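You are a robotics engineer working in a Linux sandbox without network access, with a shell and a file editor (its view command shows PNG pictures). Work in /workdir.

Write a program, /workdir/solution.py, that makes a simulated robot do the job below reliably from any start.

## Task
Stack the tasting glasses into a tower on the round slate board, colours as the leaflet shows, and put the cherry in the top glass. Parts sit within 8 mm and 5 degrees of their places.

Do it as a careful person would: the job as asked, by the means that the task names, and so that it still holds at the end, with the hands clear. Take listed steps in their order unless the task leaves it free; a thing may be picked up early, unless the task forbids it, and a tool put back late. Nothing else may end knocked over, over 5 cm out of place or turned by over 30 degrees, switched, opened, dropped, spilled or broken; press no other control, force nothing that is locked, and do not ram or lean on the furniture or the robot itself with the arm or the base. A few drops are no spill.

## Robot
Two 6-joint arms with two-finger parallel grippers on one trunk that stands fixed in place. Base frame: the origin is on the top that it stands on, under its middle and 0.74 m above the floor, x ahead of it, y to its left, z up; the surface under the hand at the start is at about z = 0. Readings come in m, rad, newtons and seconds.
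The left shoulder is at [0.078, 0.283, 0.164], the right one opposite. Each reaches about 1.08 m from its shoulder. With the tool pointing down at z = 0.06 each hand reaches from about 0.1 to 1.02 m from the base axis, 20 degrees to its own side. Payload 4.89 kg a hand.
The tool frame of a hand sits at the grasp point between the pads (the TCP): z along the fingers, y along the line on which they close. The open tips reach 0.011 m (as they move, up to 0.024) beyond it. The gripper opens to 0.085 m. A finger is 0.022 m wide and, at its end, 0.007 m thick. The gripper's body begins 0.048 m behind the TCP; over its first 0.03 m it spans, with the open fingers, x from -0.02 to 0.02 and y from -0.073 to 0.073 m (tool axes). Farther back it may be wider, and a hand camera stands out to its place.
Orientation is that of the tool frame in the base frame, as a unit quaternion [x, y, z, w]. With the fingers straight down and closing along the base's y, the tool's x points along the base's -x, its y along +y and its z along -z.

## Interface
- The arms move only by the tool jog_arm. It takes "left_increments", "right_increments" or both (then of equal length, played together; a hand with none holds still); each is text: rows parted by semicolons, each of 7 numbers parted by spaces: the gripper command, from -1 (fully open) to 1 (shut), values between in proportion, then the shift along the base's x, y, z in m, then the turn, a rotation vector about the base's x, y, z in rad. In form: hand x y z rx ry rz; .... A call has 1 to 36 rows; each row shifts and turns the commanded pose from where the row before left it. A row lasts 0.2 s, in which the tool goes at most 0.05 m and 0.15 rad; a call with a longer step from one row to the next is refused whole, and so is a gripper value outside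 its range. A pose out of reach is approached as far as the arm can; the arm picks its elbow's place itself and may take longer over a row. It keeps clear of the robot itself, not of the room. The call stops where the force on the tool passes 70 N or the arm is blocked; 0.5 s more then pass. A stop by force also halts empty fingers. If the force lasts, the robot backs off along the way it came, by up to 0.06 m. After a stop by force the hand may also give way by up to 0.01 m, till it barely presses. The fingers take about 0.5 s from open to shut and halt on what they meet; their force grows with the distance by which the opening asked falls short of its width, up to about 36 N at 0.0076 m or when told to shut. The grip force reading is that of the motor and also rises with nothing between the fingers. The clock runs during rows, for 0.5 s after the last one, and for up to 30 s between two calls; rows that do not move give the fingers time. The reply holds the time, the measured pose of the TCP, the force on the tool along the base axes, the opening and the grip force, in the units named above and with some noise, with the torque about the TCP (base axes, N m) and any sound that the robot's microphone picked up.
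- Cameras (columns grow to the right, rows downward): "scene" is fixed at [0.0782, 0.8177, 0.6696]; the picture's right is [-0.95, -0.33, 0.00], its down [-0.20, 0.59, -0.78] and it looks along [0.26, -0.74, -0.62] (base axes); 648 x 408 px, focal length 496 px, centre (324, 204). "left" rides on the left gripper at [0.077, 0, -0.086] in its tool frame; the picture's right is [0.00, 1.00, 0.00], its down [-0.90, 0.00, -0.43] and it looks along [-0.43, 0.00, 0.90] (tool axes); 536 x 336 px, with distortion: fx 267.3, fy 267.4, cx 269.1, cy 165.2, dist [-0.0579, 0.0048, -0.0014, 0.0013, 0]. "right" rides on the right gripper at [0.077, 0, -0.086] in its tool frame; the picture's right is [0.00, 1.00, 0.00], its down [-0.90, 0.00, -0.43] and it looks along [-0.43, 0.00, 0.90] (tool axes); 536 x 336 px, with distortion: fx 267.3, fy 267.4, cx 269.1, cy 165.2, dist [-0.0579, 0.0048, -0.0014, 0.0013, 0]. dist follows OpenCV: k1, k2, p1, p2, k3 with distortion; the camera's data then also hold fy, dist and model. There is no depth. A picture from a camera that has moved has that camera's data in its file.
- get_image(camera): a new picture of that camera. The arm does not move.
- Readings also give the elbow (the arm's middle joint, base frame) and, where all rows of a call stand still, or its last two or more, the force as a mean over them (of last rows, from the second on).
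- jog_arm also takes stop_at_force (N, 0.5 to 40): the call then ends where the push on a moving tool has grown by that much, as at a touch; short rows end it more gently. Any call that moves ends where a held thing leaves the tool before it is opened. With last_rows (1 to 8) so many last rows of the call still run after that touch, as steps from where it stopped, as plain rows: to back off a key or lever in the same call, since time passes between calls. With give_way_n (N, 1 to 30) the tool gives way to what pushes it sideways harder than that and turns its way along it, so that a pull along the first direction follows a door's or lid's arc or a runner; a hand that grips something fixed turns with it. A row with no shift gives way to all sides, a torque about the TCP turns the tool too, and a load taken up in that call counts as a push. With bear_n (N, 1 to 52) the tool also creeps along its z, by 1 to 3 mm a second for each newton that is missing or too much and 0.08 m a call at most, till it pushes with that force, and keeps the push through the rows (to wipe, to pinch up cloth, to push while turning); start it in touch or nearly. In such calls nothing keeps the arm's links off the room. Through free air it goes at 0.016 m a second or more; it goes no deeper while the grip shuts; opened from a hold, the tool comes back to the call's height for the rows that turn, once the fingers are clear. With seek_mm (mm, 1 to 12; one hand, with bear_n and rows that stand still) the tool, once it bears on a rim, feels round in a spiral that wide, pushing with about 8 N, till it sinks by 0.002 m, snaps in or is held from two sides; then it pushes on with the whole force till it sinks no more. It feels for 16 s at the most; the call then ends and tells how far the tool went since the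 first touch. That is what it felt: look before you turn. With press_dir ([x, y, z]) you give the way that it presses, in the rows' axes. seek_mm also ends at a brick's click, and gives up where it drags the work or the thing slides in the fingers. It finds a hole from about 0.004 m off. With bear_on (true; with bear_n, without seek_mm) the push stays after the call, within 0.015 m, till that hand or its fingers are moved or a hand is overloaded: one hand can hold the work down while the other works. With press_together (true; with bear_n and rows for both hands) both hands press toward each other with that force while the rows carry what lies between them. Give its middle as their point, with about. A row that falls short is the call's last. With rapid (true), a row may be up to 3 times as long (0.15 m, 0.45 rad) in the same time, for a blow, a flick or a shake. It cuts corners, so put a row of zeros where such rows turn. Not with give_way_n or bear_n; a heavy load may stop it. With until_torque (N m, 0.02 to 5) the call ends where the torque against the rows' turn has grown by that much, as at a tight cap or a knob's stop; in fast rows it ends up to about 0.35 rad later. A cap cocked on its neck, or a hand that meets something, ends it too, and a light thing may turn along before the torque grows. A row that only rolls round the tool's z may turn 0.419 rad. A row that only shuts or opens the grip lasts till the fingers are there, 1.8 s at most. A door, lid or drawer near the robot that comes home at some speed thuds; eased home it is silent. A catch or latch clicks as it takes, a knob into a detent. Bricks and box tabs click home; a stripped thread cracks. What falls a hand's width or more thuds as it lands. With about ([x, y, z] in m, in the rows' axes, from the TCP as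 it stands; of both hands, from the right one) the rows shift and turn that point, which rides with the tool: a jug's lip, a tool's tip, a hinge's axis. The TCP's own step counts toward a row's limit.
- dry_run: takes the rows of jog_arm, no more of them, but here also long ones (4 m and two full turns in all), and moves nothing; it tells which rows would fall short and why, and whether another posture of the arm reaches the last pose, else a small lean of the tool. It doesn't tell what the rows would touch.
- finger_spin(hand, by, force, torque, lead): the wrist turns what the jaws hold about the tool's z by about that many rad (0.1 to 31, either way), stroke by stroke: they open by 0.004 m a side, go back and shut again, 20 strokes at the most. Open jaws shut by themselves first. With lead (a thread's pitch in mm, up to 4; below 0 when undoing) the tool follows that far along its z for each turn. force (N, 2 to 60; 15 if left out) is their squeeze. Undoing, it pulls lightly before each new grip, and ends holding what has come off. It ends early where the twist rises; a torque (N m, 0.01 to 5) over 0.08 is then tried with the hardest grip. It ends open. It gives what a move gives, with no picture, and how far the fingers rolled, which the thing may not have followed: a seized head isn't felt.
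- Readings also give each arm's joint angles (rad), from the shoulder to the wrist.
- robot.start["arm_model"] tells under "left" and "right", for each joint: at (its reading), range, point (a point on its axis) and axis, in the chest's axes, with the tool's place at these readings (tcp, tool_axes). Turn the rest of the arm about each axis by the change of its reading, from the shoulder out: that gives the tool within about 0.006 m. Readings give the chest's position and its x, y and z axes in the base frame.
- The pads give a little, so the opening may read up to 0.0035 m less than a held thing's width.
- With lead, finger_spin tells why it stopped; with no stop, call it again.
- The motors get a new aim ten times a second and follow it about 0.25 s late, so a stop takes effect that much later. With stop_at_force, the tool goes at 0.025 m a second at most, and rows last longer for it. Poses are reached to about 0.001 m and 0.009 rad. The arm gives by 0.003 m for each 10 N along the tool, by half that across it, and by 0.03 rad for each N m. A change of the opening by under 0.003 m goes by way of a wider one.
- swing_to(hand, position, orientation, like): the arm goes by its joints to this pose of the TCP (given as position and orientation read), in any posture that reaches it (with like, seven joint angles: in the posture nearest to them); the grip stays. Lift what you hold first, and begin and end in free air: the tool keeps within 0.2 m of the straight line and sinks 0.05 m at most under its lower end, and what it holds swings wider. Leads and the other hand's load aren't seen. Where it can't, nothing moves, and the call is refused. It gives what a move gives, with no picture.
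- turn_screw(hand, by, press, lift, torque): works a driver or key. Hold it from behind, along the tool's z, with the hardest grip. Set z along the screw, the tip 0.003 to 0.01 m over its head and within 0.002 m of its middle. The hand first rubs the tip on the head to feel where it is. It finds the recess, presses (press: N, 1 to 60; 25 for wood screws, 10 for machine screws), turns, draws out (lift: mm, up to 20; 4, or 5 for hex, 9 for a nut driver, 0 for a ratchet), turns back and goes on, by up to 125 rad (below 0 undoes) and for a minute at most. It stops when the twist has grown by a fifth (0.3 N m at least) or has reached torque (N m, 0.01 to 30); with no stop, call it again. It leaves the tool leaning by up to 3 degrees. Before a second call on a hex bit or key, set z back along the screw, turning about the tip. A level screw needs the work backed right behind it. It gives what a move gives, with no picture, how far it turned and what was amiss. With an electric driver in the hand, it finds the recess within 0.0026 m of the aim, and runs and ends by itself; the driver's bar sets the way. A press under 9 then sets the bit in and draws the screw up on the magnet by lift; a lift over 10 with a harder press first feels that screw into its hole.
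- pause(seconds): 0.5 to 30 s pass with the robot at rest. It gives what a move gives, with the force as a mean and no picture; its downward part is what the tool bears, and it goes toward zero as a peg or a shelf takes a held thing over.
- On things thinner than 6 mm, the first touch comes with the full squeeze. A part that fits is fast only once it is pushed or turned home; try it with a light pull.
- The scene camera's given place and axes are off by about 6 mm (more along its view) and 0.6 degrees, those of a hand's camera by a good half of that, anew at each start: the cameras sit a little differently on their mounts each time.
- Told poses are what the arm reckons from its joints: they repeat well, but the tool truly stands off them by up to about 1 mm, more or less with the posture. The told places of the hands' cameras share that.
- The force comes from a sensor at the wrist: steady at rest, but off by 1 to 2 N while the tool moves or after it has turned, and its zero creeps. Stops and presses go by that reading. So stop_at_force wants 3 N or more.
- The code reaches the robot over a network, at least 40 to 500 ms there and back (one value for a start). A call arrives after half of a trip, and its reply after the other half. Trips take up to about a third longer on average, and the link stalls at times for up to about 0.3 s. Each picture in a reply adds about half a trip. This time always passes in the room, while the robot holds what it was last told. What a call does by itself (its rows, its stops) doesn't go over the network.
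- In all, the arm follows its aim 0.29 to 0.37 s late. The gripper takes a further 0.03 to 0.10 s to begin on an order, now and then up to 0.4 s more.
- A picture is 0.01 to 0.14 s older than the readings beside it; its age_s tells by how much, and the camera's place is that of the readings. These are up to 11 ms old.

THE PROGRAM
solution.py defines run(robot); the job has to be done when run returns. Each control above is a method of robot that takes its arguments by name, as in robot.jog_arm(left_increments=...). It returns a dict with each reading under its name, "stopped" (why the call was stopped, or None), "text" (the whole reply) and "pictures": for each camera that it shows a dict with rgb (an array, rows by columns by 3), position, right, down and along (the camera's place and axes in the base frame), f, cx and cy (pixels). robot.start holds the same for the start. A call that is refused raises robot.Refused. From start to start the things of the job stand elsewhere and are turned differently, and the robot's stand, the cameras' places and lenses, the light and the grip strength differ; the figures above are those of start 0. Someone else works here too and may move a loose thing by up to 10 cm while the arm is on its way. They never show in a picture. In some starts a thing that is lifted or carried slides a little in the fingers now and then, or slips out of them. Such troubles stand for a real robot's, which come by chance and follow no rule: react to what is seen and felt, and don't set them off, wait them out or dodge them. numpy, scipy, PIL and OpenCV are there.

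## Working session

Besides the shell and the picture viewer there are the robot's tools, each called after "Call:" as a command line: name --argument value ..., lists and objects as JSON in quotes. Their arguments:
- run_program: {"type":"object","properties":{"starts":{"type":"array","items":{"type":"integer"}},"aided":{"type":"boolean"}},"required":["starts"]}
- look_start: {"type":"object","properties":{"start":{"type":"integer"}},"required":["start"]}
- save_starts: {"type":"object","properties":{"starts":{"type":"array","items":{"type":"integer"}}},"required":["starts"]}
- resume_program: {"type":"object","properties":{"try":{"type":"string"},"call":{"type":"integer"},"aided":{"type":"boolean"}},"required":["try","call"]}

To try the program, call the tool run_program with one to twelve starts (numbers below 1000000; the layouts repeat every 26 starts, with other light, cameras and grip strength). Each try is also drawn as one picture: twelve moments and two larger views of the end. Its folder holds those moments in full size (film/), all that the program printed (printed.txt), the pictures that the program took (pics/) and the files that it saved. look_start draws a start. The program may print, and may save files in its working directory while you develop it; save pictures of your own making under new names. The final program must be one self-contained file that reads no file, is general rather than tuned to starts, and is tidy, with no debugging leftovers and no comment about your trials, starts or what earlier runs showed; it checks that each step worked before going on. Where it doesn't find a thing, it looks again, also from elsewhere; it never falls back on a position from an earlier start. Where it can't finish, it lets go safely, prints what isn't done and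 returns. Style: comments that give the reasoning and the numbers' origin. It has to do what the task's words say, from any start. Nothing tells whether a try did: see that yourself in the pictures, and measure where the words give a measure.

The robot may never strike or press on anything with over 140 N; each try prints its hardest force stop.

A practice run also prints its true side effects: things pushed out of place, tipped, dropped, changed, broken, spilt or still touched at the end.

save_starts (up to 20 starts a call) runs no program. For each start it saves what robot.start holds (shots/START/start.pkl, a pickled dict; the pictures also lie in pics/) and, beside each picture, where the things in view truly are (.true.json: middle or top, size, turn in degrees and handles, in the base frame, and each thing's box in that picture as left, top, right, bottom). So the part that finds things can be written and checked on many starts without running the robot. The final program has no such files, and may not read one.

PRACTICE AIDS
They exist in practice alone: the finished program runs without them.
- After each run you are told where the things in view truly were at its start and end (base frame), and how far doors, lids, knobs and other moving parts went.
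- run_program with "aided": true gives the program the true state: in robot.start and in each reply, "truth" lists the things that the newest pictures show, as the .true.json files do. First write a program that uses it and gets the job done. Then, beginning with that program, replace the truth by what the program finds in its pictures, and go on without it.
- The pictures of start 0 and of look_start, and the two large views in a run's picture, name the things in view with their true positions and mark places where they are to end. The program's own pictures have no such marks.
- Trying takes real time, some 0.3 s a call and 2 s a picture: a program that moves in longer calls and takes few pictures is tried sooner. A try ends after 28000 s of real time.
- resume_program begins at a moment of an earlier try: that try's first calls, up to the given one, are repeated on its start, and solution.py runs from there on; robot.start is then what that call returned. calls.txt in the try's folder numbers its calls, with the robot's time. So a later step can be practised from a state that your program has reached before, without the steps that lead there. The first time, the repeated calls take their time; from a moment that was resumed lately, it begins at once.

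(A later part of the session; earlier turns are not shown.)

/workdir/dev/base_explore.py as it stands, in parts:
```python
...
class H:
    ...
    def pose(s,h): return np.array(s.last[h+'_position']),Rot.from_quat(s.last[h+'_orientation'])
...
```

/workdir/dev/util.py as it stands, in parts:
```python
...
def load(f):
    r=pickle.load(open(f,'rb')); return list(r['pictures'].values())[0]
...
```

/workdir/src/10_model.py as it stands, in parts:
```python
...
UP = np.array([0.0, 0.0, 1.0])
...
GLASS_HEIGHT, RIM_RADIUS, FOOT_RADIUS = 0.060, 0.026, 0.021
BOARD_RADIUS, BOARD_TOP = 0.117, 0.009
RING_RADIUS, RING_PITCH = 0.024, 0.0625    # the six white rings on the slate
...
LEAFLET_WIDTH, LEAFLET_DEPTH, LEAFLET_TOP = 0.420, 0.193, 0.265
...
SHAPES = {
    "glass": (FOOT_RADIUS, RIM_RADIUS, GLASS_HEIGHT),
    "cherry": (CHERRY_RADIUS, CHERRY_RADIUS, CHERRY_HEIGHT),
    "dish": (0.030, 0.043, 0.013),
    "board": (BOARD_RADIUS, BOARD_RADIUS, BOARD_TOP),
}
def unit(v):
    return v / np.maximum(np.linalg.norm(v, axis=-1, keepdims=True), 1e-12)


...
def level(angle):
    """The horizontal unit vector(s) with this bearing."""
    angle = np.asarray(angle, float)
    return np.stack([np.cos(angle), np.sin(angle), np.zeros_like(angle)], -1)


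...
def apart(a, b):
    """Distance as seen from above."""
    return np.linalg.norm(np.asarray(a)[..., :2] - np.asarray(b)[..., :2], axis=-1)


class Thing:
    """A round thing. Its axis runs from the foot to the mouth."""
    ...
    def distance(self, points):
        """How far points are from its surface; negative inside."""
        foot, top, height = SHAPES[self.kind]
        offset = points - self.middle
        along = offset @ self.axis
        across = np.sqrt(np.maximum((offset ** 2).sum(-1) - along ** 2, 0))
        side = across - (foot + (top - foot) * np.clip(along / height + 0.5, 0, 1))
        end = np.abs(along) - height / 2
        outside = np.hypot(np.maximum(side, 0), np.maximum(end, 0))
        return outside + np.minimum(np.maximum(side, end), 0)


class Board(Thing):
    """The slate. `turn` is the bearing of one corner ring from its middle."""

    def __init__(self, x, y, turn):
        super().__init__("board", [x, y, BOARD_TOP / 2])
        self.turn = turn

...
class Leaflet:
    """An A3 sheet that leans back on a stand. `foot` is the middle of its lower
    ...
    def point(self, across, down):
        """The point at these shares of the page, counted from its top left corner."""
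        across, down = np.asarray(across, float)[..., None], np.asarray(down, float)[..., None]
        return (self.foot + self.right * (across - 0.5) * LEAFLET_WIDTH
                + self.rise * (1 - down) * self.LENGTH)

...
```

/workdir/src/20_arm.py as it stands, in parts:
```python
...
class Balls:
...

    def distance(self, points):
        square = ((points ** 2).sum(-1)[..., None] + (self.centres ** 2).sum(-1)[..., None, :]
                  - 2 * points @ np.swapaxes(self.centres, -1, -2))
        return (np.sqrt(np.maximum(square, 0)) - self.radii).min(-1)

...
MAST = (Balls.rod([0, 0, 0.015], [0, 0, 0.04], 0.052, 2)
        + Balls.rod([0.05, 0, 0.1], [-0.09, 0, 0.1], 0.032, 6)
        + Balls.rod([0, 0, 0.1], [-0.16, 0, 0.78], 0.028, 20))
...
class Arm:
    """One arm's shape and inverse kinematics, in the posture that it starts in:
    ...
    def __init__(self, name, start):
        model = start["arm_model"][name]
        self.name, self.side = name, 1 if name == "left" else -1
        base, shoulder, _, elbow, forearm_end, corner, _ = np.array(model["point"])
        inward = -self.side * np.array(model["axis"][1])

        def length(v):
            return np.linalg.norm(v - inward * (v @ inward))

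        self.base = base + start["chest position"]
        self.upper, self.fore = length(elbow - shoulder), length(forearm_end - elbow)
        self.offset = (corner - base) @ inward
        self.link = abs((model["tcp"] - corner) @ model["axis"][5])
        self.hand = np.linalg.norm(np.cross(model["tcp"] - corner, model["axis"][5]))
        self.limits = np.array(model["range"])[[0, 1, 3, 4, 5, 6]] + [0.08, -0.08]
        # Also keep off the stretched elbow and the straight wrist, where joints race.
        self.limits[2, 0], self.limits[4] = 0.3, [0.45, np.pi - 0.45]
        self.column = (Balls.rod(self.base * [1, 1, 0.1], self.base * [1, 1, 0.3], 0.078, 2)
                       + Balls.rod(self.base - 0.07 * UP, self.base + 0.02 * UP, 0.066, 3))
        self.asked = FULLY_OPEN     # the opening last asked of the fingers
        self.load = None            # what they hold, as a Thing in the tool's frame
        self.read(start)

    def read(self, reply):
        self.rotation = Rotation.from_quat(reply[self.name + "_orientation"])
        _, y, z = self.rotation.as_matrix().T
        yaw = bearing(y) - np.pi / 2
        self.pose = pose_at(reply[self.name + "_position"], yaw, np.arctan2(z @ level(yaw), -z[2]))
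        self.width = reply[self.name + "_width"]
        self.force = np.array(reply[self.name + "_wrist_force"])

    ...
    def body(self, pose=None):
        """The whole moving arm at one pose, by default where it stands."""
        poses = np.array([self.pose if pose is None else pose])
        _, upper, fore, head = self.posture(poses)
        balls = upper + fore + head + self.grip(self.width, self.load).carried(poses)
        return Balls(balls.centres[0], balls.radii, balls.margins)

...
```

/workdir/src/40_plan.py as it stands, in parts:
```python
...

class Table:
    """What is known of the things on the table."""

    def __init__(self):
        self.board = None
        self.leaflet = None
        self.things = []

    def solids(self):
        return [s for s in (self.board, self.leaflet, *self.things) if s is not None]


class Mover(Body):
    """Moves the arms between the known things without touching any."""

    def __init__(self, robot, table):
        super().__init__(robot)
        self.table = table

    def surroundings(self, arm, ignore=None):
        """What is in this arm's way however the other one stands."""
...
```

View /workdir/my/a.jpg

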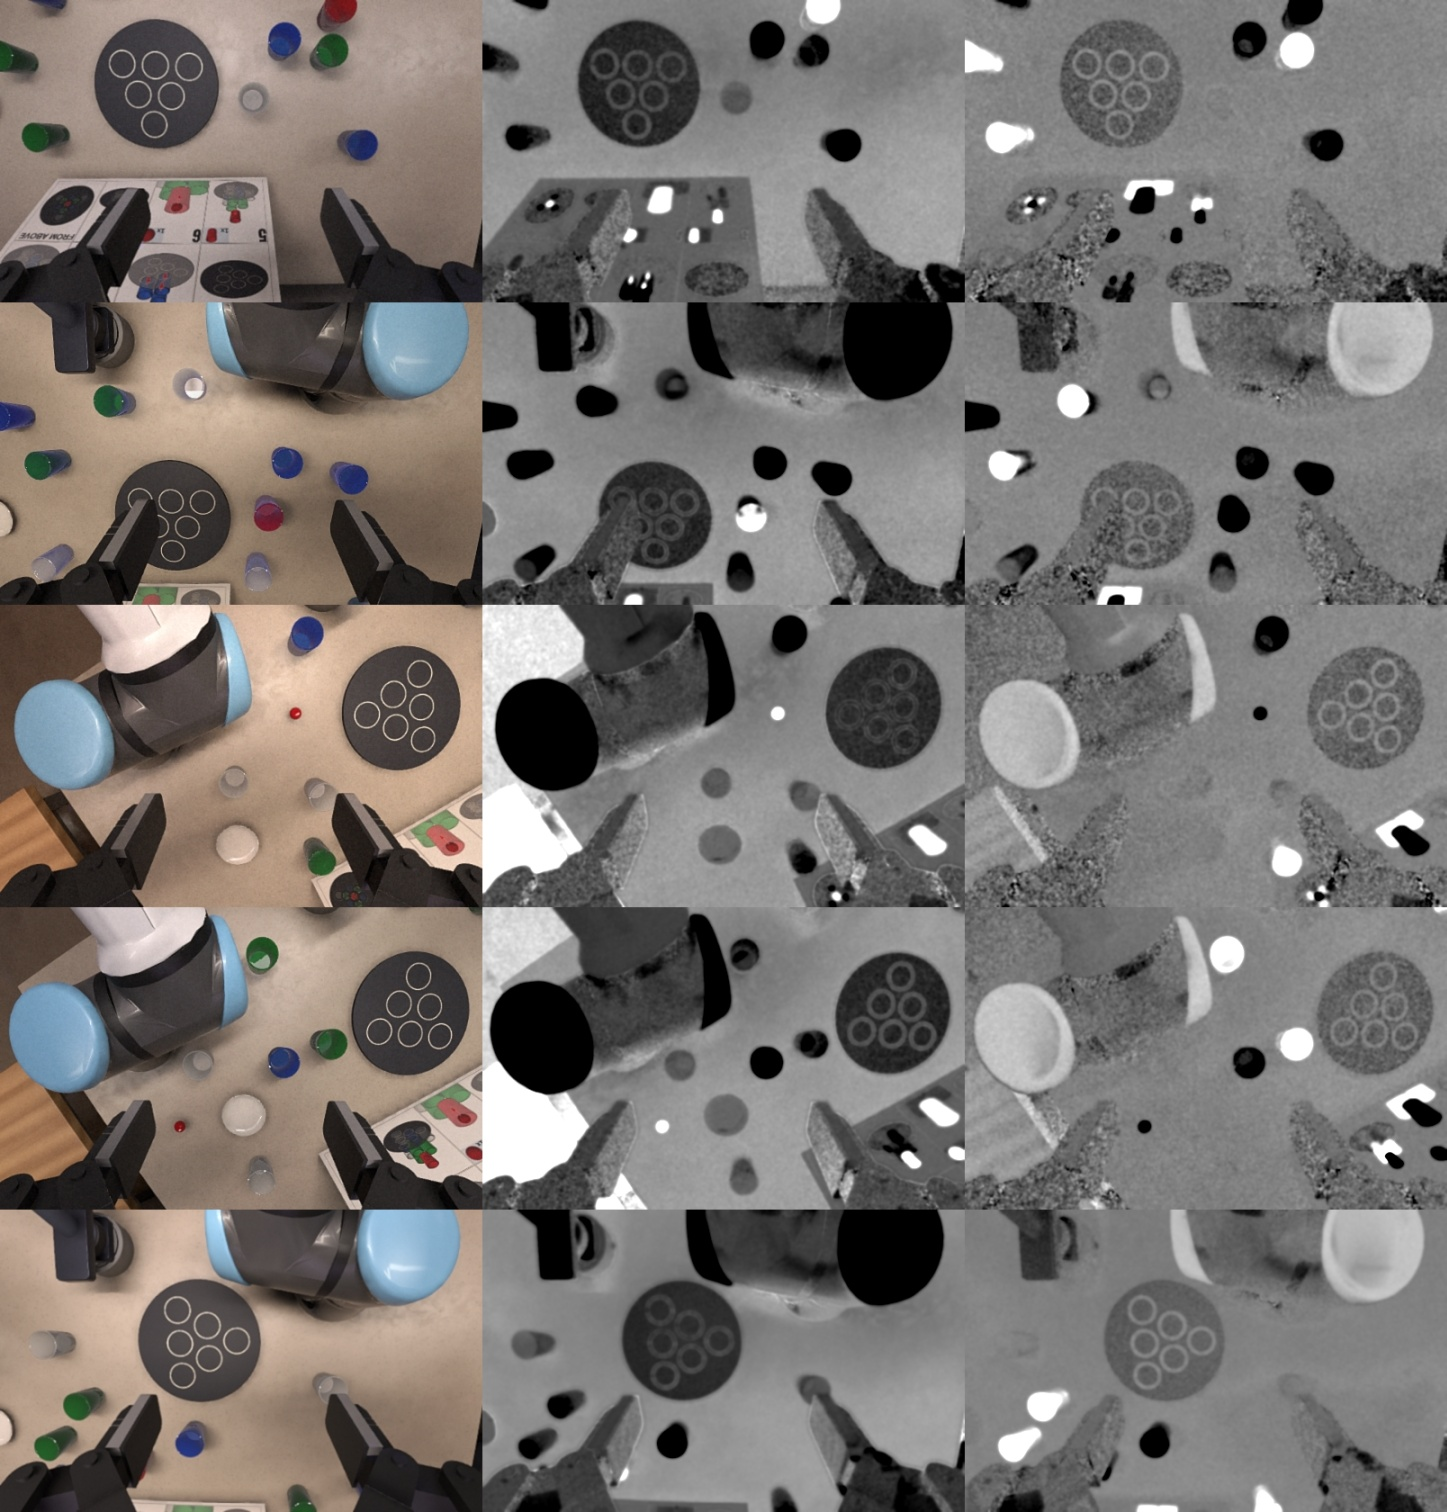

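```bash
cd /workdir && cat > src/30_vision.py <<'E'
# ---------------------------------------------------------------------------
# Seeing
#
# All shapes are known, so a thing is found by laying its outline over the
# pictures and moving it until it runs along their edges.
# ---------------------------------------------------------------------------

TABLE_X, TABLE_Y = (-0.08, 0.72), (-0.76, 0.76)    # the most that the table top may cover
COLOURS = ("blue", "clear", "green", "red")


def blur(image, sigma):
    return cv2.GaussianBlur(image, (0, 0), sigma)


def sample(image, pixels):
    """The image's values at (..., 2) pixel places; 0 outside it."""
    flat = pixels.reshape(-1, 2).astype(np.float32)
    padded = np.pad(flat, ((0, -len(flat) % 1024), (0, 0))).reshape(-1, 1024, 2)    # remap wants short rows
    values = cv2.remap(image, padded, None, cv2.INTER_LINEAR)
    return values.reshape(-1, *image.shape[2:])[:len(flat)].reshape(pixels.shape[:-1] + image.shape[2:])


def grid(*axes):
    """All combinations of the values, one to a row."""
    return np.stack(np.meshgrid(*axes, indexing="ij"), -1).reshape(-1, len(axes))


def spread(reach, step):
    return np.arange(-np.ceil(reach / step), np.ceil(reach / step) + 1) * step


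def climb(score, start, step, rounds):
    """Refine a guess on ever finer grids around it. Returns the values and their score."""
    best, moves = np.array(start, float), grid(*[[0, -1, 1]] * len(start)) * step
    for _ in range(rounds):
        for _ in range(4):
            scores = score(best + moves)
            best = best + moves[scores.argmax()]
            if scores.argmax() == 0:
                break
        moves = moves / 2
    return best, scores.max()


class View:
    """One picture of a hand camera, with the maps that the fitting reads."""

    def __init__(self, picture, arm, robot_parts):
        self.picture, self.arm, self.robot_parts = picture, arm, robot_parts
        self.pose = arm.pose.copy()
        self.focal = np.array([picture["f"], picture.get("fy", picture["f"])])
        self.centre = np.array([picture["cx"], picture["cy"]])
        self.lens = np.array(picture.get("dist", np.zeros(5)), float)
        self.size = picture["rgb"].shape[:2]
        # Ratios of the colour channels don't change in a shadow. The table is warmer than
        # even a clear glass, by about 0.1 in log(red / blue). The 8 quietens the dark parts.
        red, green, blue = np.log(blur(picture["rgb"].astype(np.float32), 0.8) + 8).transpose(2, 0, 1)
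        self.light = (red + green + blue) / 3
        self.tint = np.dstack([red - blue, green - (red + blue) / 2])
        self.lines = cv2.morphologyEx(self.light, cv2.MORPH_TOPHAT, np.ones((9, 9), np.uint8))
        self.edge_maps = {}
        self.aim()

    def aim(self):
        """Place the camera by the arm's present idea of its mount, and mask the robot."""
        told = np.array([self.picture[key] for key in ("right", "down", "along")]).T
        self.position, self.axes = self.mounted(self.arm.mount)
        coarse = grid(np.arange(0.5, self.size[0], 2), np.arange(0.5, self.size[1], 2))[:, ::-1]
        rays = unit(self.rays(coarse) @ self.axes.T).astype(np.float32)
        offsets = (self.robot_parts.centres - self.position).astype(np.float32)
        tangent = (offsets ** 2).sum(1) - (self.robot_parts.radii + 0.002) ** 2
        shown = (tangent > 0.035 ** 2) & (offsets @ told[:, 2] > 0)     # not the camera's own housing
        hidden = (rays @ offsets[shown].T > np.sqrt(tangent[shown]).astype(np.float32)).any(1)
        self.free = self.enlarged(~hidden)
        ground = self.position + rays * (self.position[2] / np.maximum(-rays[:, 2:], 1e-3))
        self.over_table = self.enlarged((np.abs(ground[:, 0] - 0.3) < 0.38) & (np.abs(ground[:, 1]) < 0.65))
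        self.stain_map = None

    def mounted(self, mount):
        """The camera's place and axes if it sits off its mount by this shift and turn."""
        told = np.array([self.picture[key] for key in ("right", "down", "along")]).T
        return self.picture["position"] + told @ mount[:3], told @ Rotation.from_rotvec(mount[3:]).as_matrix()

    def enlarged(self, coarse):
        image = coarse.reshape((self.size[0] + 1) // 2, -1).astype(np.float32)
        return cv2.resize(image, self.size[::-1])

    def rays(self, pixels):
        """The directions of pixels, in the camera's axes."""
        ideal = cv2.undistortPoints(((pixels - self.centre) / self.focal)[:, None], np.eye(3), self.lens)
        return np.c_[ideal[:, 0], np.ones(len(pixels))]

    def project(self, points):
        local = ((points - self.position) @ self.axes).astype(np.float32)
        depth = np.maximum(local[..., 2], 1e-3)
        # The lens model only holds a little beyond the picture's border.
        x, y = np.clip(local[..., 0] / depth, -1.6, 1.6), np.clip(local[..., 1] / depth, -1.2, 1.2)
        k1, k2, p1, p2, k3 = self.lens.tolist()
        r2 = x * x + y * y
        gain = 1 + r2 * (k1 + r2 * (k2 + r2 * k3)) + 2 * p1 * y + 2 * p2 * x
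        return np.stack([x * gain + p2 * r2, y * gain + p1 * r2], -1) * self.focal + self.centre

    def edges(self, width):
        """Edge directions as doubled angles, smeared over about `width` pixels. A faint edge
        counts as much as a strong one, once it stands out from the grain."""
        if not self.edge_maps:
            channels = np.dstack([self.light, 2.5 * blur(self.tint, 0.8)])
            gx, gy = (cv2.Sobel(channels, cv2.CV_32F, *order) / 8 for order in ((1, 0), (0, 1)))
            power = (gx * gx + gy * gy).sum(2)
            floor = 3 * np.median(power) + 0.01 ** 2
            self.edge_maps[0] = (np.dstack([(gy * gy - gx * gx).sum(2), -2 * (gx * gy).sum(2)])
                                 / (power + floor)[..., None])
        width = int(min(width, 6))
        if width not in self.edge_maps:
            self.edge_maps[width] = blur(self.edge_maps[0], width) * np.float32(np.hypot(1, width / 2))
        return self.edge_maps[width]

    def silhouette(self, solids, grow=0):
        mask = np.zeros(self.size, np.uint8)
        for solid in solids:
            corners = solid.corners()
            corners = corners[(corners - self.position) @ self.axes[:, 2] > 0.01]
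            if len(corners) > 2:
                cv2.fillConvexPoly(mask, cv2.convexHull(self.project(corners).round().astype(np.int32)), 1)
        return cv2.dilate(mask, np.ones((2 * grow + 1,) * 2, np.uint8))

    def window(self, place, table, ignore=None):
        """The part of the picture through which a thing at this place can show."""
        def hides(thing):
            rise = thing.middle[2] - place[2]
            nearer = apart(thing.middle, self.position) < apart(place, self.position)
            return thing is not ignore and thing.kind == "glass" and (rise > 0.045 or (rise > -0.045 and nearer))
        screens = [thing for thing in table.things if hides(thing)]
        if table.leaflet is not None and table.leaflet.distance(np.linspace(place, self.position, 20)).min() < 0.02:
            screens.append(table.leaflet)
        return self.free * (1 - self.silhouette(screens, 2))

    def stains(self, table):
        """0 where the picture shows bare table or slate, up to 1 where it shows something else."""
        if self.stain_map is None:
            tint = blur(self.tint, 1.2)
            slate = self.silhouette([table.board], 2)
            bare = self.free * self.over_table * (1 - slate) * (1 - self.silhouette([table.leaflet], 4)) > 0.9
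            self.table_tint = np.median(tint[bare] if bare.any() else tint.reshape(-1, 2), axis=0)
            # The lamps differ in colour, so the table's tint drifts slowly across the picture.
            local = self.table_tint
            for limit in (0.09, 0.04):
                weight = (bare & (np.linalg.norm(tint - local, axis=2) < limit)).astype(np.float32)[..., None]
                small = cv2.resize(np.dstack([(tint - self.table_tint) * weight, weight]), None,
                                   fx=0.25, fy=0.25, interpolation=cv2.INTER_AREA)
                smooth = cv2.resize(blur(small, 2.5 / self.position[2]), self.size[::-1])
                local = self.table_tint + smooth[..., :2] / (smooth[..., 2:] + 1e-3)
            self.stain_map = np.clip((np.linalg.norm(tint - local, axis=2) - 0.025) / 0.03, 0, 1)
            # On the dark slate things show as brighter or tinted; the thin rings are left out.
            slate = cv2.erode(slate, np.ones((13, 13), np.uint8)) > 0, slate > 0
            self.stain_map[slate[1]] = 0
            if (self.free * slate[0]).sum() > 500:
                light = self.light - self.lines
                shown = slate[0] & (self.free > 0.9)
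                dark = shown & (light <= np.percentile(light[shown], 40))
                odd = np.maximum((light - np.median(light[dark])) / 0.45,
                                 np.linalg.norm(tint - np.median(tint[dark], axis=0), axis=2) / 0.2)
                self.stain_map[slate[0]] = np.clip(2 * odd - 1.5, 0, 1)[slate[0]]
        return self.stain_map

    def agreement(self, points, steps, window, tolerance=0.0):
        """How well short strokes (..., stroke, 3) lie on edges, give or take `tolerance` metres.
        Returns the sum of the agreement and the share in sight, both per length of all strokes."""
        pixels = self.project(points)
        stroke = self.project(points + 0.1 * steps) - pixels
        length = np.linalg.norm(stroke, axis=-1) + 1e-9
        x, y = stroke[..., 0] / length, stroke[..., 1] / length
        distance = np.linalg.norm(points.reshape(-1, 3)[::7].mean(0) - self.position)
        edge = sample(self.edges(tolerance * self.focal[0] / distance), pixels)
        weight = sample(window, pixels) * length / length.sum(-1, keepdims=True)
        return (weight * (edge[..., 0] * (x * x - y * y) + edge[..., 1] * 2 * x * y)).sum(-1), weight.sum(-1)


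def outline(kind, middles, axes, eye):
    """The visible edges of a round thing as strokes (places and steps), for many guesses at once."""
    foot, top, height = SHAPES[kind]
    sight = eye - middles
    if kind == "cherry":        # a ball shows as a disc that faces the eye
        axes, foot, top, height = unit(sight), 0.0, 0.97 * top, 1e-6
    along = (sight * axes).sum(1, keepdims=True)
    near = sight - along * axes + 1e-9
    across = np.linalg.norm(near, axis=1, keepdims=True)
    near = (near / across)[:, None]
    side = np.cross(axes[:, None], near)
    # The wall faces the eye up to this angle on either side of its nearest line.
    limit = np.arccos(np.clip(((foot + top) / 2 + (top - foot) * along / height) / across, -1, 1))[..., None]
    angle = np.linspace(-np.pi, np.pi, 36, endpoint=False)[:, None] + np.pi / 36
    radial = near * np.cos(angle) + side * np.sin(angle)
    around = (side * np.cos(angle) - near * np.sin(angle)) * 2 * np.pi / 36
    middles, axes, along = middles[:, None], axes[:, None], along[..., None]
    points, steps = [], []
    for radius, end in ((top, 1), (foot, -1)):
        points.append(middles + end * axes * height / 2 + radius * radial)
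        steps.append(radius * around * ((end * along > height / 2) | (np.abs(angle) < limit)))
    for sign in (-1, 1):
        radial = near * np.cos(limit) + sign * side * np.sin(limit)
        slant = axes * height + radial * (top - foot)
        points.append(middles + radial * (foot + top) / 2 + slant * np.linspace(-0.45, 0.45, 10)[:, None])
        steps.append(np.repeat(slant / 10 * (np.sin(limit) > 1e-3), 10, axis=1))
    return np.concatenate(points, 1), np.concatenate(steps, 1)


class Evidence:
    """What some pictures say about a thing near one place."""

    def __init__(self, views, place, table, ignore=None):
        self.table, self.sources = table, []
        probes = place + grid(*[[-0.02, 0, 0.02]] * 3)
        for view in views:
            if sample(view.free, view.project(probes)).mean() > 0.15:
                self.sources.append((view, view.window(place, table, ignore)))

    def match(self, kind, middles, axes, tolerance=0.0):
        """For each guess, the mean agreement of its outline with the edges (-1 to 1),
        and how many whole outlines' worth of it is in sight."""
        total, seen = np.zeros((2, len(middles)))
        for view, window in self.sources:
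            agreement, share = view.agreement(*outline(kind, middles, axes, view.position), window, tolerance)
            total, seen = total + agreement, seen + share
        return total / (seen + 0.15), seen      # a sliver of an outline proves little

    def fit(self, kind, posed, guesses, step):
        """The thing that fits best. `posed` turns rows of free values into middles and axes."""
        def score(values, tolerance=0.0):
            return self.match(kind, *posed(values), tolerance)[0]
        coarse, results = score(guesses, 0.6 * step[0]), []
        for _ in range(3):      # the three best separate guesses
            guess = guesses[coarse.argmax()]
            coarse[(np.abs(guesses - guess) < 1.5 * np.array(step)).all(1)] = -1
            results.append(climb(score, guess, np.array(step) / 2, 3))
        values, _ = max(results, key=lambda result: result[1])
        middles, axes = posed(values[None])
        thing = Thing(kind, middles[0], axes[0])
        (thing.score,), (thing.seen,) = self.match(kind, middles, axes)
        return thing

    def standing(self, kind, place, reach, upright=True, z=None):
        """A thing that stands on one end within `reach` of a place."""
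        def posed(values):
            height = self.table.ground(values) + SHAPES[kind][2] / 2 if z is None else np.full(len(values), z)
            return np.c_[values, height], np.tile(UP if upright else -UP, (len(values), 1))
        step = 0.004 if reach > 0.015 else 0.002
        return self.fit(kind, posed, place[:2] + grid(*[spread(reach, step)] * 2), [step, step])

    def lying(self, place, reach):
        """A glass on its side. Its wall lies flat, so its axis rises a little toward the mouth."""
        rise = np.arctan2(RIM_RADIUS - FOOT_RADIUS, GLASS_HEIGHT)

        def posed(values):
            height = self.table.ground(values) + (RIM_RADIUS + FOOT_RADIUS) / 2 * np.cos(rise)
            return np.c_[values[:, :2], height], level(values[:, 2]) * np.cos(rise) + UP * np.sin(rise)
        guesses = np.r_[place[:2], 0] + grid(spread(reach, 0.006), spread(reach, 0.006), np.arange(18) * np.pi / 9)
        return self.fit("glass", posed, guesses, [0.006, 0.006, np.pi / 9])

    def describe(self, thing):
        """Give the thing its colour, and its contrast: how much more stained it is inside than around."""
        stains, tints = {0.4: [], 0.75: [], 1.35: []}, [np.zeros((1, 2))]
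        for view, window in self.sources:
            centre = view.project(thing.middle)
            hull = cv2.convexHull(view.project(thing.corners()).astype(np.float32))[:, 0]
            for scale, found in stains.items():
                pixels = centre + (hull - centre) * scale * (0.85 if thing.kind == "cherry" else 1)
                pixels = pixels[sample(window, pixels) > 0.9]
                if len(pixels):
                    found += list(sample(view.stains(self.table), pixels))
                    if scale < 1:
                        tints.append(sample(view.tint, pixels) - view.table_tint)
        thing.fill = np.mean(stains[0.4] + stains[0.75] or [0])
        thing.contrast = thing.fill - np.mean(stains[1.35] or [1])
        thing.tints = np.vstack(tints)
        thing.colour = COLOURS[np.argmax(colour_shares(thing.tints) * [1, 0.45, 1, 1])]
        return thing


def colour_shares(tints):
    """Which share of the tints, taken against a neutral ground, has each of the COLOURS.
    Coloured glass lies well beyond these limits, clear glass under a blue lamp within them."""
    warm, green = tints.T
    is_green, is_red = green > 0.2, (green < -0.25) & (warm > 0)
    is_blue = (warm < -0.65) & ~is_green
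    return np.mean([is_blue, ~(is_blue | is_green | is_red), is_green, is_red], axis=1)


def ring_points(x, y, turn, radius=RING_RADIUS):
    """Points on the six rings of a board: (ring, point, 3)."""
    return Board(x, y, turn).rings()[:, None] + radius * level(np.arange(32) * np.pi / 16)


def fit_board(views, near, reach, table):
    """The board whose rings lie best on thin bright lines, and how well they do (0 to 1)."""
    windows = [view.window(np.r_[near[:2], -1.0], table) for view in views]

    def score(values, width):
        points = np.array([ring_points(*row)[:, ::2].reshape(-1, 3) for row in values])
        total, seen = 0, 8
        for view, window, lines in zip(views, windows, maps[width]):
            pixels = view.project(points)
            weight = sample(window, pixels)
            total, seen = total + (weight * sample(lines, pixels)).sum(1), seen + weight.sum(1)
        return total / seen
    maps = {width: [blur(np.minimum(view.lines / 0.6, 1), width) for view in views] for width in (1, 2.5)}
    guesses = np.r_[near[:2], 0] + grid(spread(reach, 0.004), spread(reach, 0.004), np.arange(30) * np.pi / 45)
    guess = guesses[score(guesses, 2.5).argmax()]
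    values, quality = climb(lambda v: score(v, 1), guess, [0.002, 0.002, 0.03], 4)
    return Board(*values), quality


def plan_view(views, maps, windows, z, cell):
    """Maps laid on the level z and averaged. Returns the cells' places, the mean, and the count of views."""
    xs, ys = np.arange(*TABLE_X, cell), np.arange(*TABLE_Y, cell)
    places = grid(xs, ys, [z]).reshape(len(xs), len(ys), 3)
    total, count = np.zeros((2, len(xs), len(ys)), np.float32)
    for view, image, window in zip(views, maps, windows):
        pixels = view.project(places)
        weight = sample(window, pixels)
        total, count = total + weight * sample(image, pixels), count + weight
    return places, total / np.maximum(count, 1e-3), count


def find_board(views, table):
    """The slate is the one large patch that is dark from every side."""
    darks = [(view.light - view.lines < np.percentile(view.light, 75) - 0.6).astype(np.float32) for view in views]
    places, dark, count = plan_view(views, darks, [view.free for view in views], BOARD_TOP, 0.005)
    radius = np.hypot(*np.mgrid[-28:29, -28:29]) * 0.005
    disc, collar = radius < BOARD_RADIUS, (radius > BOARD_RADIUS) & (radius < 0.14)
    response = cv2.filter2D(np.where(count > 0.5, dark - 0.5, 0), -1, disc / disc.sum() - collar / collar.sum())
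    board, quality = fit_board(views, places.reshape(-1, 3)[response.argmax()], 0.012, table)
    return board if quality > 0.3 else None


def calibrate(views, board, table):
    """Find how the hand cameras truly sit, from pictures of the rings taken from several sides.
    Returns the board's exact place, or None if the pictures don't agree on one."""
    sightings = []
    for view in views:
        seen, quality = fit_board([view], board.middle, 0.016, table)
        if quality < 0.3:
            return None
        # Across each ring, the middle of the bright line is found to a fraction of a pixel.
        cuts = view.project(np.array([ring_points(*seen.middle[:2], seen.turn, RING_RADIUS + offset)
                                      for offset in spread(0.0035, 0.00025)]))
        bright = np.exp(sample(view.light, cuts))
        weight = np.maximum(bright - (bright.max(0) + bright.min(0)) / 2, 1e-6)[..., None]
        good = (sample(view.free, cuts).min(0) > 0.99) & (bright.max(0) > 1.5 * np.maximum(bright[0], bright[-1]))
        ring = apart(seen.rings()[:, None], board.rings()).argmin(1)[np.nonzero(good)[0]]
        if len(ring) < 40:
            return None
        sightings.append((view, view.rays(((weight * cuts).sum(0) / weight.sum(0))[good]), ring))
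    arms = list(dict.fromkeys(view.arm for view in views))

    def misses(values):
        rings, mounts, result = Board(*values[:3]).rings(), values[3:].reshape(-1, 6), []
        for view, rays, ring in sightings:
            position, axes = view.mounted(mounts[arms.index(view.arm)])
            rays = rays @ axes.T
            result.append(apart(position + rays * (BOARD_TOP - position[2]) / rays[:, 2:], rings[ring]) - RING_RADIUS)
        # The mounts are good to some 3 mm and 0.3 degrees; that settles what the pictures leave open.
        return np.concatenate(result + [(mounts * np.repeat([0.3, 0.15], 3)).ravel()])
    start = np.r_[board.middle[:2], board.turn, np.zeros(6 * len(arms))]
    solved = least_squares(misses, start, loss="soft_l1", f_scale=0.001, x_scale=0.01)
    if np.percentile(np.abs(solved.fun), 90) > 0.001:
        return None
    for arm, mount in zip(arms, solved.x[3:].reshape(-1, 6)):
        arm.mount = mount
    return Board(*solved.x[:3])


def find_leaflet(views):
    """Fit the sheet's border and the frame of its eight panels. It faces the robot from the far side."""
    page, run = Leaflet(0, 0, 0), np.linspace(0.04, 0.96, 12)
    across = [page.point(run, 0 * run + down) for down in (0, 1, 1)]    # the lower edge shows best
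    downward = [page.point(0 * run + side, run) for side in (0, 1)]
    points = np.vstack(across + downward)
    steps = 0.03 * np.repeat([page.right] * len(across) + [page.rise] * len(downward), len(run), axis=0)
    inward = unit(np.cross(steps, np.cross(page.right, page.rise)))
    inward *= np.sign(((page.point(0.5, 0.5) - points) * inward).sum(1))[:, None]
    # Paper is colder than the table and brighter than the wall.
    papers = []
    for view in views:
        bright = (view.light > np.percentile(view.light, 50)) & (view.free * view.over_table > 0.9)
        warm = blur(view.tint[..., 0], 1.5)
        cold = np.percentile(warm[bright] if bright.any() else warm, 65) - warm
        papers.append((np.clip((cold - 0.04) / 0.04, 0, 1)
                       * (view.light > np.percentile(view.light, 75) - 0.4)).astype(np.float32))

    def score(values, band, with_edges):
        turn = Rotation.from_rotvec(values[:, 2:] * UP).as_matrix().transpose(0, 2, 1)
        placed = points @ turn + (values * [1, 1, 0])[:, None]
        total, seen = 0, 0.5
        for view, paper in zip(views, papers):
            inside, outside = (view.project(placed + sign * band * inward @ turn) for sign in (1, -1))
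            weight = sample(view.free, inside) * sample(view.free, outside)
            total = total + (weight * (sample(paper, inside) - sample(paper, outside))).mean(1)
            seen = seen + weight.mean(1)
            if with_edges:
                total = total + view.agreement(placed, steps @ turn, view.free, 0.002)[0]
        return total / seen
    guesses = grid(np.arange(0.35, 0.62, 0.02), spread(0.5, 0.025), spread(0.4, 0.1))
    guesses = guesses[np.argsort(-score(guesses, 0.015, False))[:5]]
    guesses = [climb(lambda v: score(v, 0.008, False), guess, [0.01, 0.01, 0.04], 2)[0] for guess in guesses]
    values, quality = max((climb(lambda v: score(v, 0.004, True), guess, [0.003, 0.003, 0.012], 2)
                           for guess in guesses), key=lambda result: result[1])
    leaflet = Leaflet(*values)
    leaflet.score = quality
    return leaflet if quality > 0.4 else None


E
python3 - <<'E'
s=open('/workdir/src/10_model.py').read()
s=s.replace('''        return outside + np.minimum(np.maximum(side, end), 0)
''','''        return outside + np.minimum(np.maximum(side, end), 0)

    def corners(self):
        """Points round both ends; their hull is the thing."""
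        foot, top, height = SHAPES[self.kind]
        first = unit(np.cross(self.axis, np.eye(3)[np.abs(self.axis).argmin()]))
        ring = level(np.arange(24) * np.pi / 12) @ [first, np.cross(self.axis, first), self.axis]
        return self.middle + np.vstack([top * ring + self.axis * height / 2, foot * ring - self.axis * height / 2])
''')
s=s.replace('''    def distance(self, points):
        offset = points - self.foot
''','''    def corners(self):
        """Points along the edges of sheet and stand."""
        run = np.linspace(0, 1, 9)
        return np.vstack([self.point(run, 0 * run), self.point(run, 0 * run + 1),
                          self.point(run, 0 * run + 1) + self.back * LEAFLET_DEPTH])

    def distance(self, points):
        offset = points - self.foot
''')
s+='''class Table:
    """What is known of the things on the table."""

    def __init__(self):
        self.board = None
        self.leaflet = None
        self.things = []

    def solids(self):
        return [s for s in (self.board, self.leaflet, *self.things) if s is not None]

    def ground(self, places):
        """The height of what a loose thing would rest on there."""
        return np.where(apart(places, self.board.middle) < BOARD_RADIUS, BOARD_TOP, 0.0)


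'''
open('/workdir/src/10_model.py','w').write(s)
s=open('/workdir/src/40_plan.py').read()
a=s.index('class Table:'); b=s.index('class Mover')
open('/workdir/src/40_plan.py','w').write(s[:a]+s[b:])
s=open('/workdir/src/20_arm.py').read()
s=s.replace("        self.read(start)\n","        self.mount = np.zeros(6)    # shift and turn of the camera off its told place\n        self.read(start)\n")
open('/workdir/src/20_arm.py','w').write(s)
E
cat > dev/off.py <<'E'
import sys,pickle,glob,time; sys.path.insert(0,'dev')
from util import sheet,gam
exec(compile(''.join(open(f).read() for f in sorted(glob.glob('src/[1-4]*.py'))),'/tmp/all.py','exec'))
open('/tmp/all.py','w').write(''.join(open(f).read() for f in sorted(glob.glob('src/[1-4]*.py'))))
np.set_printoptions(suppress=True,linewidth=200,precision=4)
ST=pickle.load(open('shots/0/start.pkl','rb'))
def arms(): return {n:Arm(n,ST) for n in ('left','right')}
def view(f,A):
    r=pickle.load(open(f,'rb')); (n,p),=r['pictures'].items()
    for k,v in r['arms'].items(): A[k].pose,A[k].width=v[:2]
    parts=MAST
    for a in A.values(): parts=parts+a.body()+a.column
    v=View(p,A[n],parts); v.truth=r.get('truth'); v.file=f; return v
def tr(views,name):
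    for v in views:
        for t in v.truth:
            if name in t['name']: return t
E
cat > dev/t_board.py <<'E'
exec(open('dev/off.py').read())
for d in sorted(glob.glob('runs/008_*')):
    A=arms(); t0=time.time(); T=Table()
    V=[view(f,A) for f in sorted(glob.glob(d+'/*survey.pkl'))]; t1=time.time()
    b=find_board(V,T); t2=time.time()
    B=[view(f,A) for f in sorted(glob.glob(d+'/*board.pkl'))]
    ls=least_squares
    def least_squares(*a,**k):
        global R; R=ls(*a,**k); return R
    b2=calibrate(B,b,T); least_squares=ls; t3=time.time()
    t=tr(V,'board'); print(d,t['centre'],t['yaw'],b.middle,b2.middle,np.degrees(b2.turn).round(1),'res',np.percentile(abs(R.fun),90).round(5))
    print('   ',A['left'].mount*1000,A['right'].mount*1000)
    for v in V: v.aim()
    l=find_leaflet(V); t=tr(V,'leaflet'); print('   ',t['centre'],t['yaw']+90,l.foot+l.back*.0965,np.degrees(l.turn).round(1),round(l.score,2),np.diff([t0,t1,t2,t3,time.time()]).round(1))
    pickle.dump(({k:a.mount for k,a in A.items()},(*b2.middle[:2],b2.turn),(*l.foot[:2],l.turn)),open(d+'/cal.pk','wb'))
E
python3 dev/t_board.py
```

```text
runs/008_start0 [0.318, 0.092, 0.005] -93.0 [0.317  0.0853 0.0045] [0.3182 0.0914 0.0045] 116.5 res 0.0006
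    [ 3.5684  1.1954  2.7171  0.6997  1.6451 -0.17  ] [-2.0494 -1.5774  4.8514  4.196  -1.461   3.4752]
    [0.59, 0.09, 0.133] 1.0 [0.595  0.0894 0.    ] 0.8 1.25 [0.3 0.3 1.3 1.4]
runs/008_start1 [0.34, 0.108, 0.005] -91.0 [0.3383 0.1068 0.0045] [0.3392 0.1074 0.0045] -1.2 res 0.00027
    [-1.016  -2.7871  3.401  -3.1005 -1.4847 -3.3002] [ 0.6161 -1.1327 -6.4678 -3.1398 -2.1973  2.344 ]
    [0.589, 0.015, 0.133] 1.0 [0.5915 0.0149 0.    ] 1.1 1.33 [0.2 0.3 1.3 1.4]
runs/008_start15 [0.174, 0.168, 0.005] 2.0 [0.1718 0.169  0.0045] [0.1735 0.1688 0.0045] 92.7 res 0.00036
    [-0.4556  2.3035 -2.4562  1.4511  1.412  -0.7275] [ 3.4319 -1.5212  3.4967 -3.1632  1.4802  1.2736]
    [0.611, 0.086, 0.133] -1.0 [0.6165 0.0866 0.    ] -1.1 1.32 [0.3 0.3 1.3 1.4]
runs/008_start2 [0.275, 0.027, 0.005] -82.0 [0.2703 0.0228 0.0045] [0.2742 0.0268 0.0045] 8.4 res 0.00022
    [ 1.338   2.8682  5.7065 -0.8701 -1.8383 -0.2445] [-2.9209  0.3495  0.9602  3.9136 -1.3108  0.3621]
    [0.594, -0.077, 0.133] 0.0 [ 0.598  -0.0777  0.    ] 0.5 1.27 [0.2 0.3 1.3 1.4]
runs/008_start3 [0.337, -0.005, 0.005] -89.0 [ 0.3358 -0.0045  0.0045] [ 0.3374 -0.0046  0.0045] 1.1 res 0.00044
    [-1.8652  0.2314 -0.8618 -1.4183 -1.0668 -6.1674] [ 0.3771 -2.0951 -0.7178  0.0448 -4.0249 -0.7367]
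    [0.606, 0.008, 0.133] 1.0 [0.61   0.0086 0.    ] 1.3 1.29 [0.2 0.3 1.3 1. ]
runs/008_start5 [0.289, 0.045, 0.005] 177.0 [0.2883 0.0428 0.0045] [0.2891 0.0453 0.0045] 26.0 res 0.00023
    [ 0.8515  3.1526 -4.4133 -2.1607  1.0338 -0.0331] [ 1.9268 -1.9686  2.1872  1.6776  1.498   1.608 ]
    [0.549, -0.03, 0.133] -1.0 [ 0.5515 -0.0312  0.    ] -0.7 1.2 [0.3 0.3 1.2 1.2]
```

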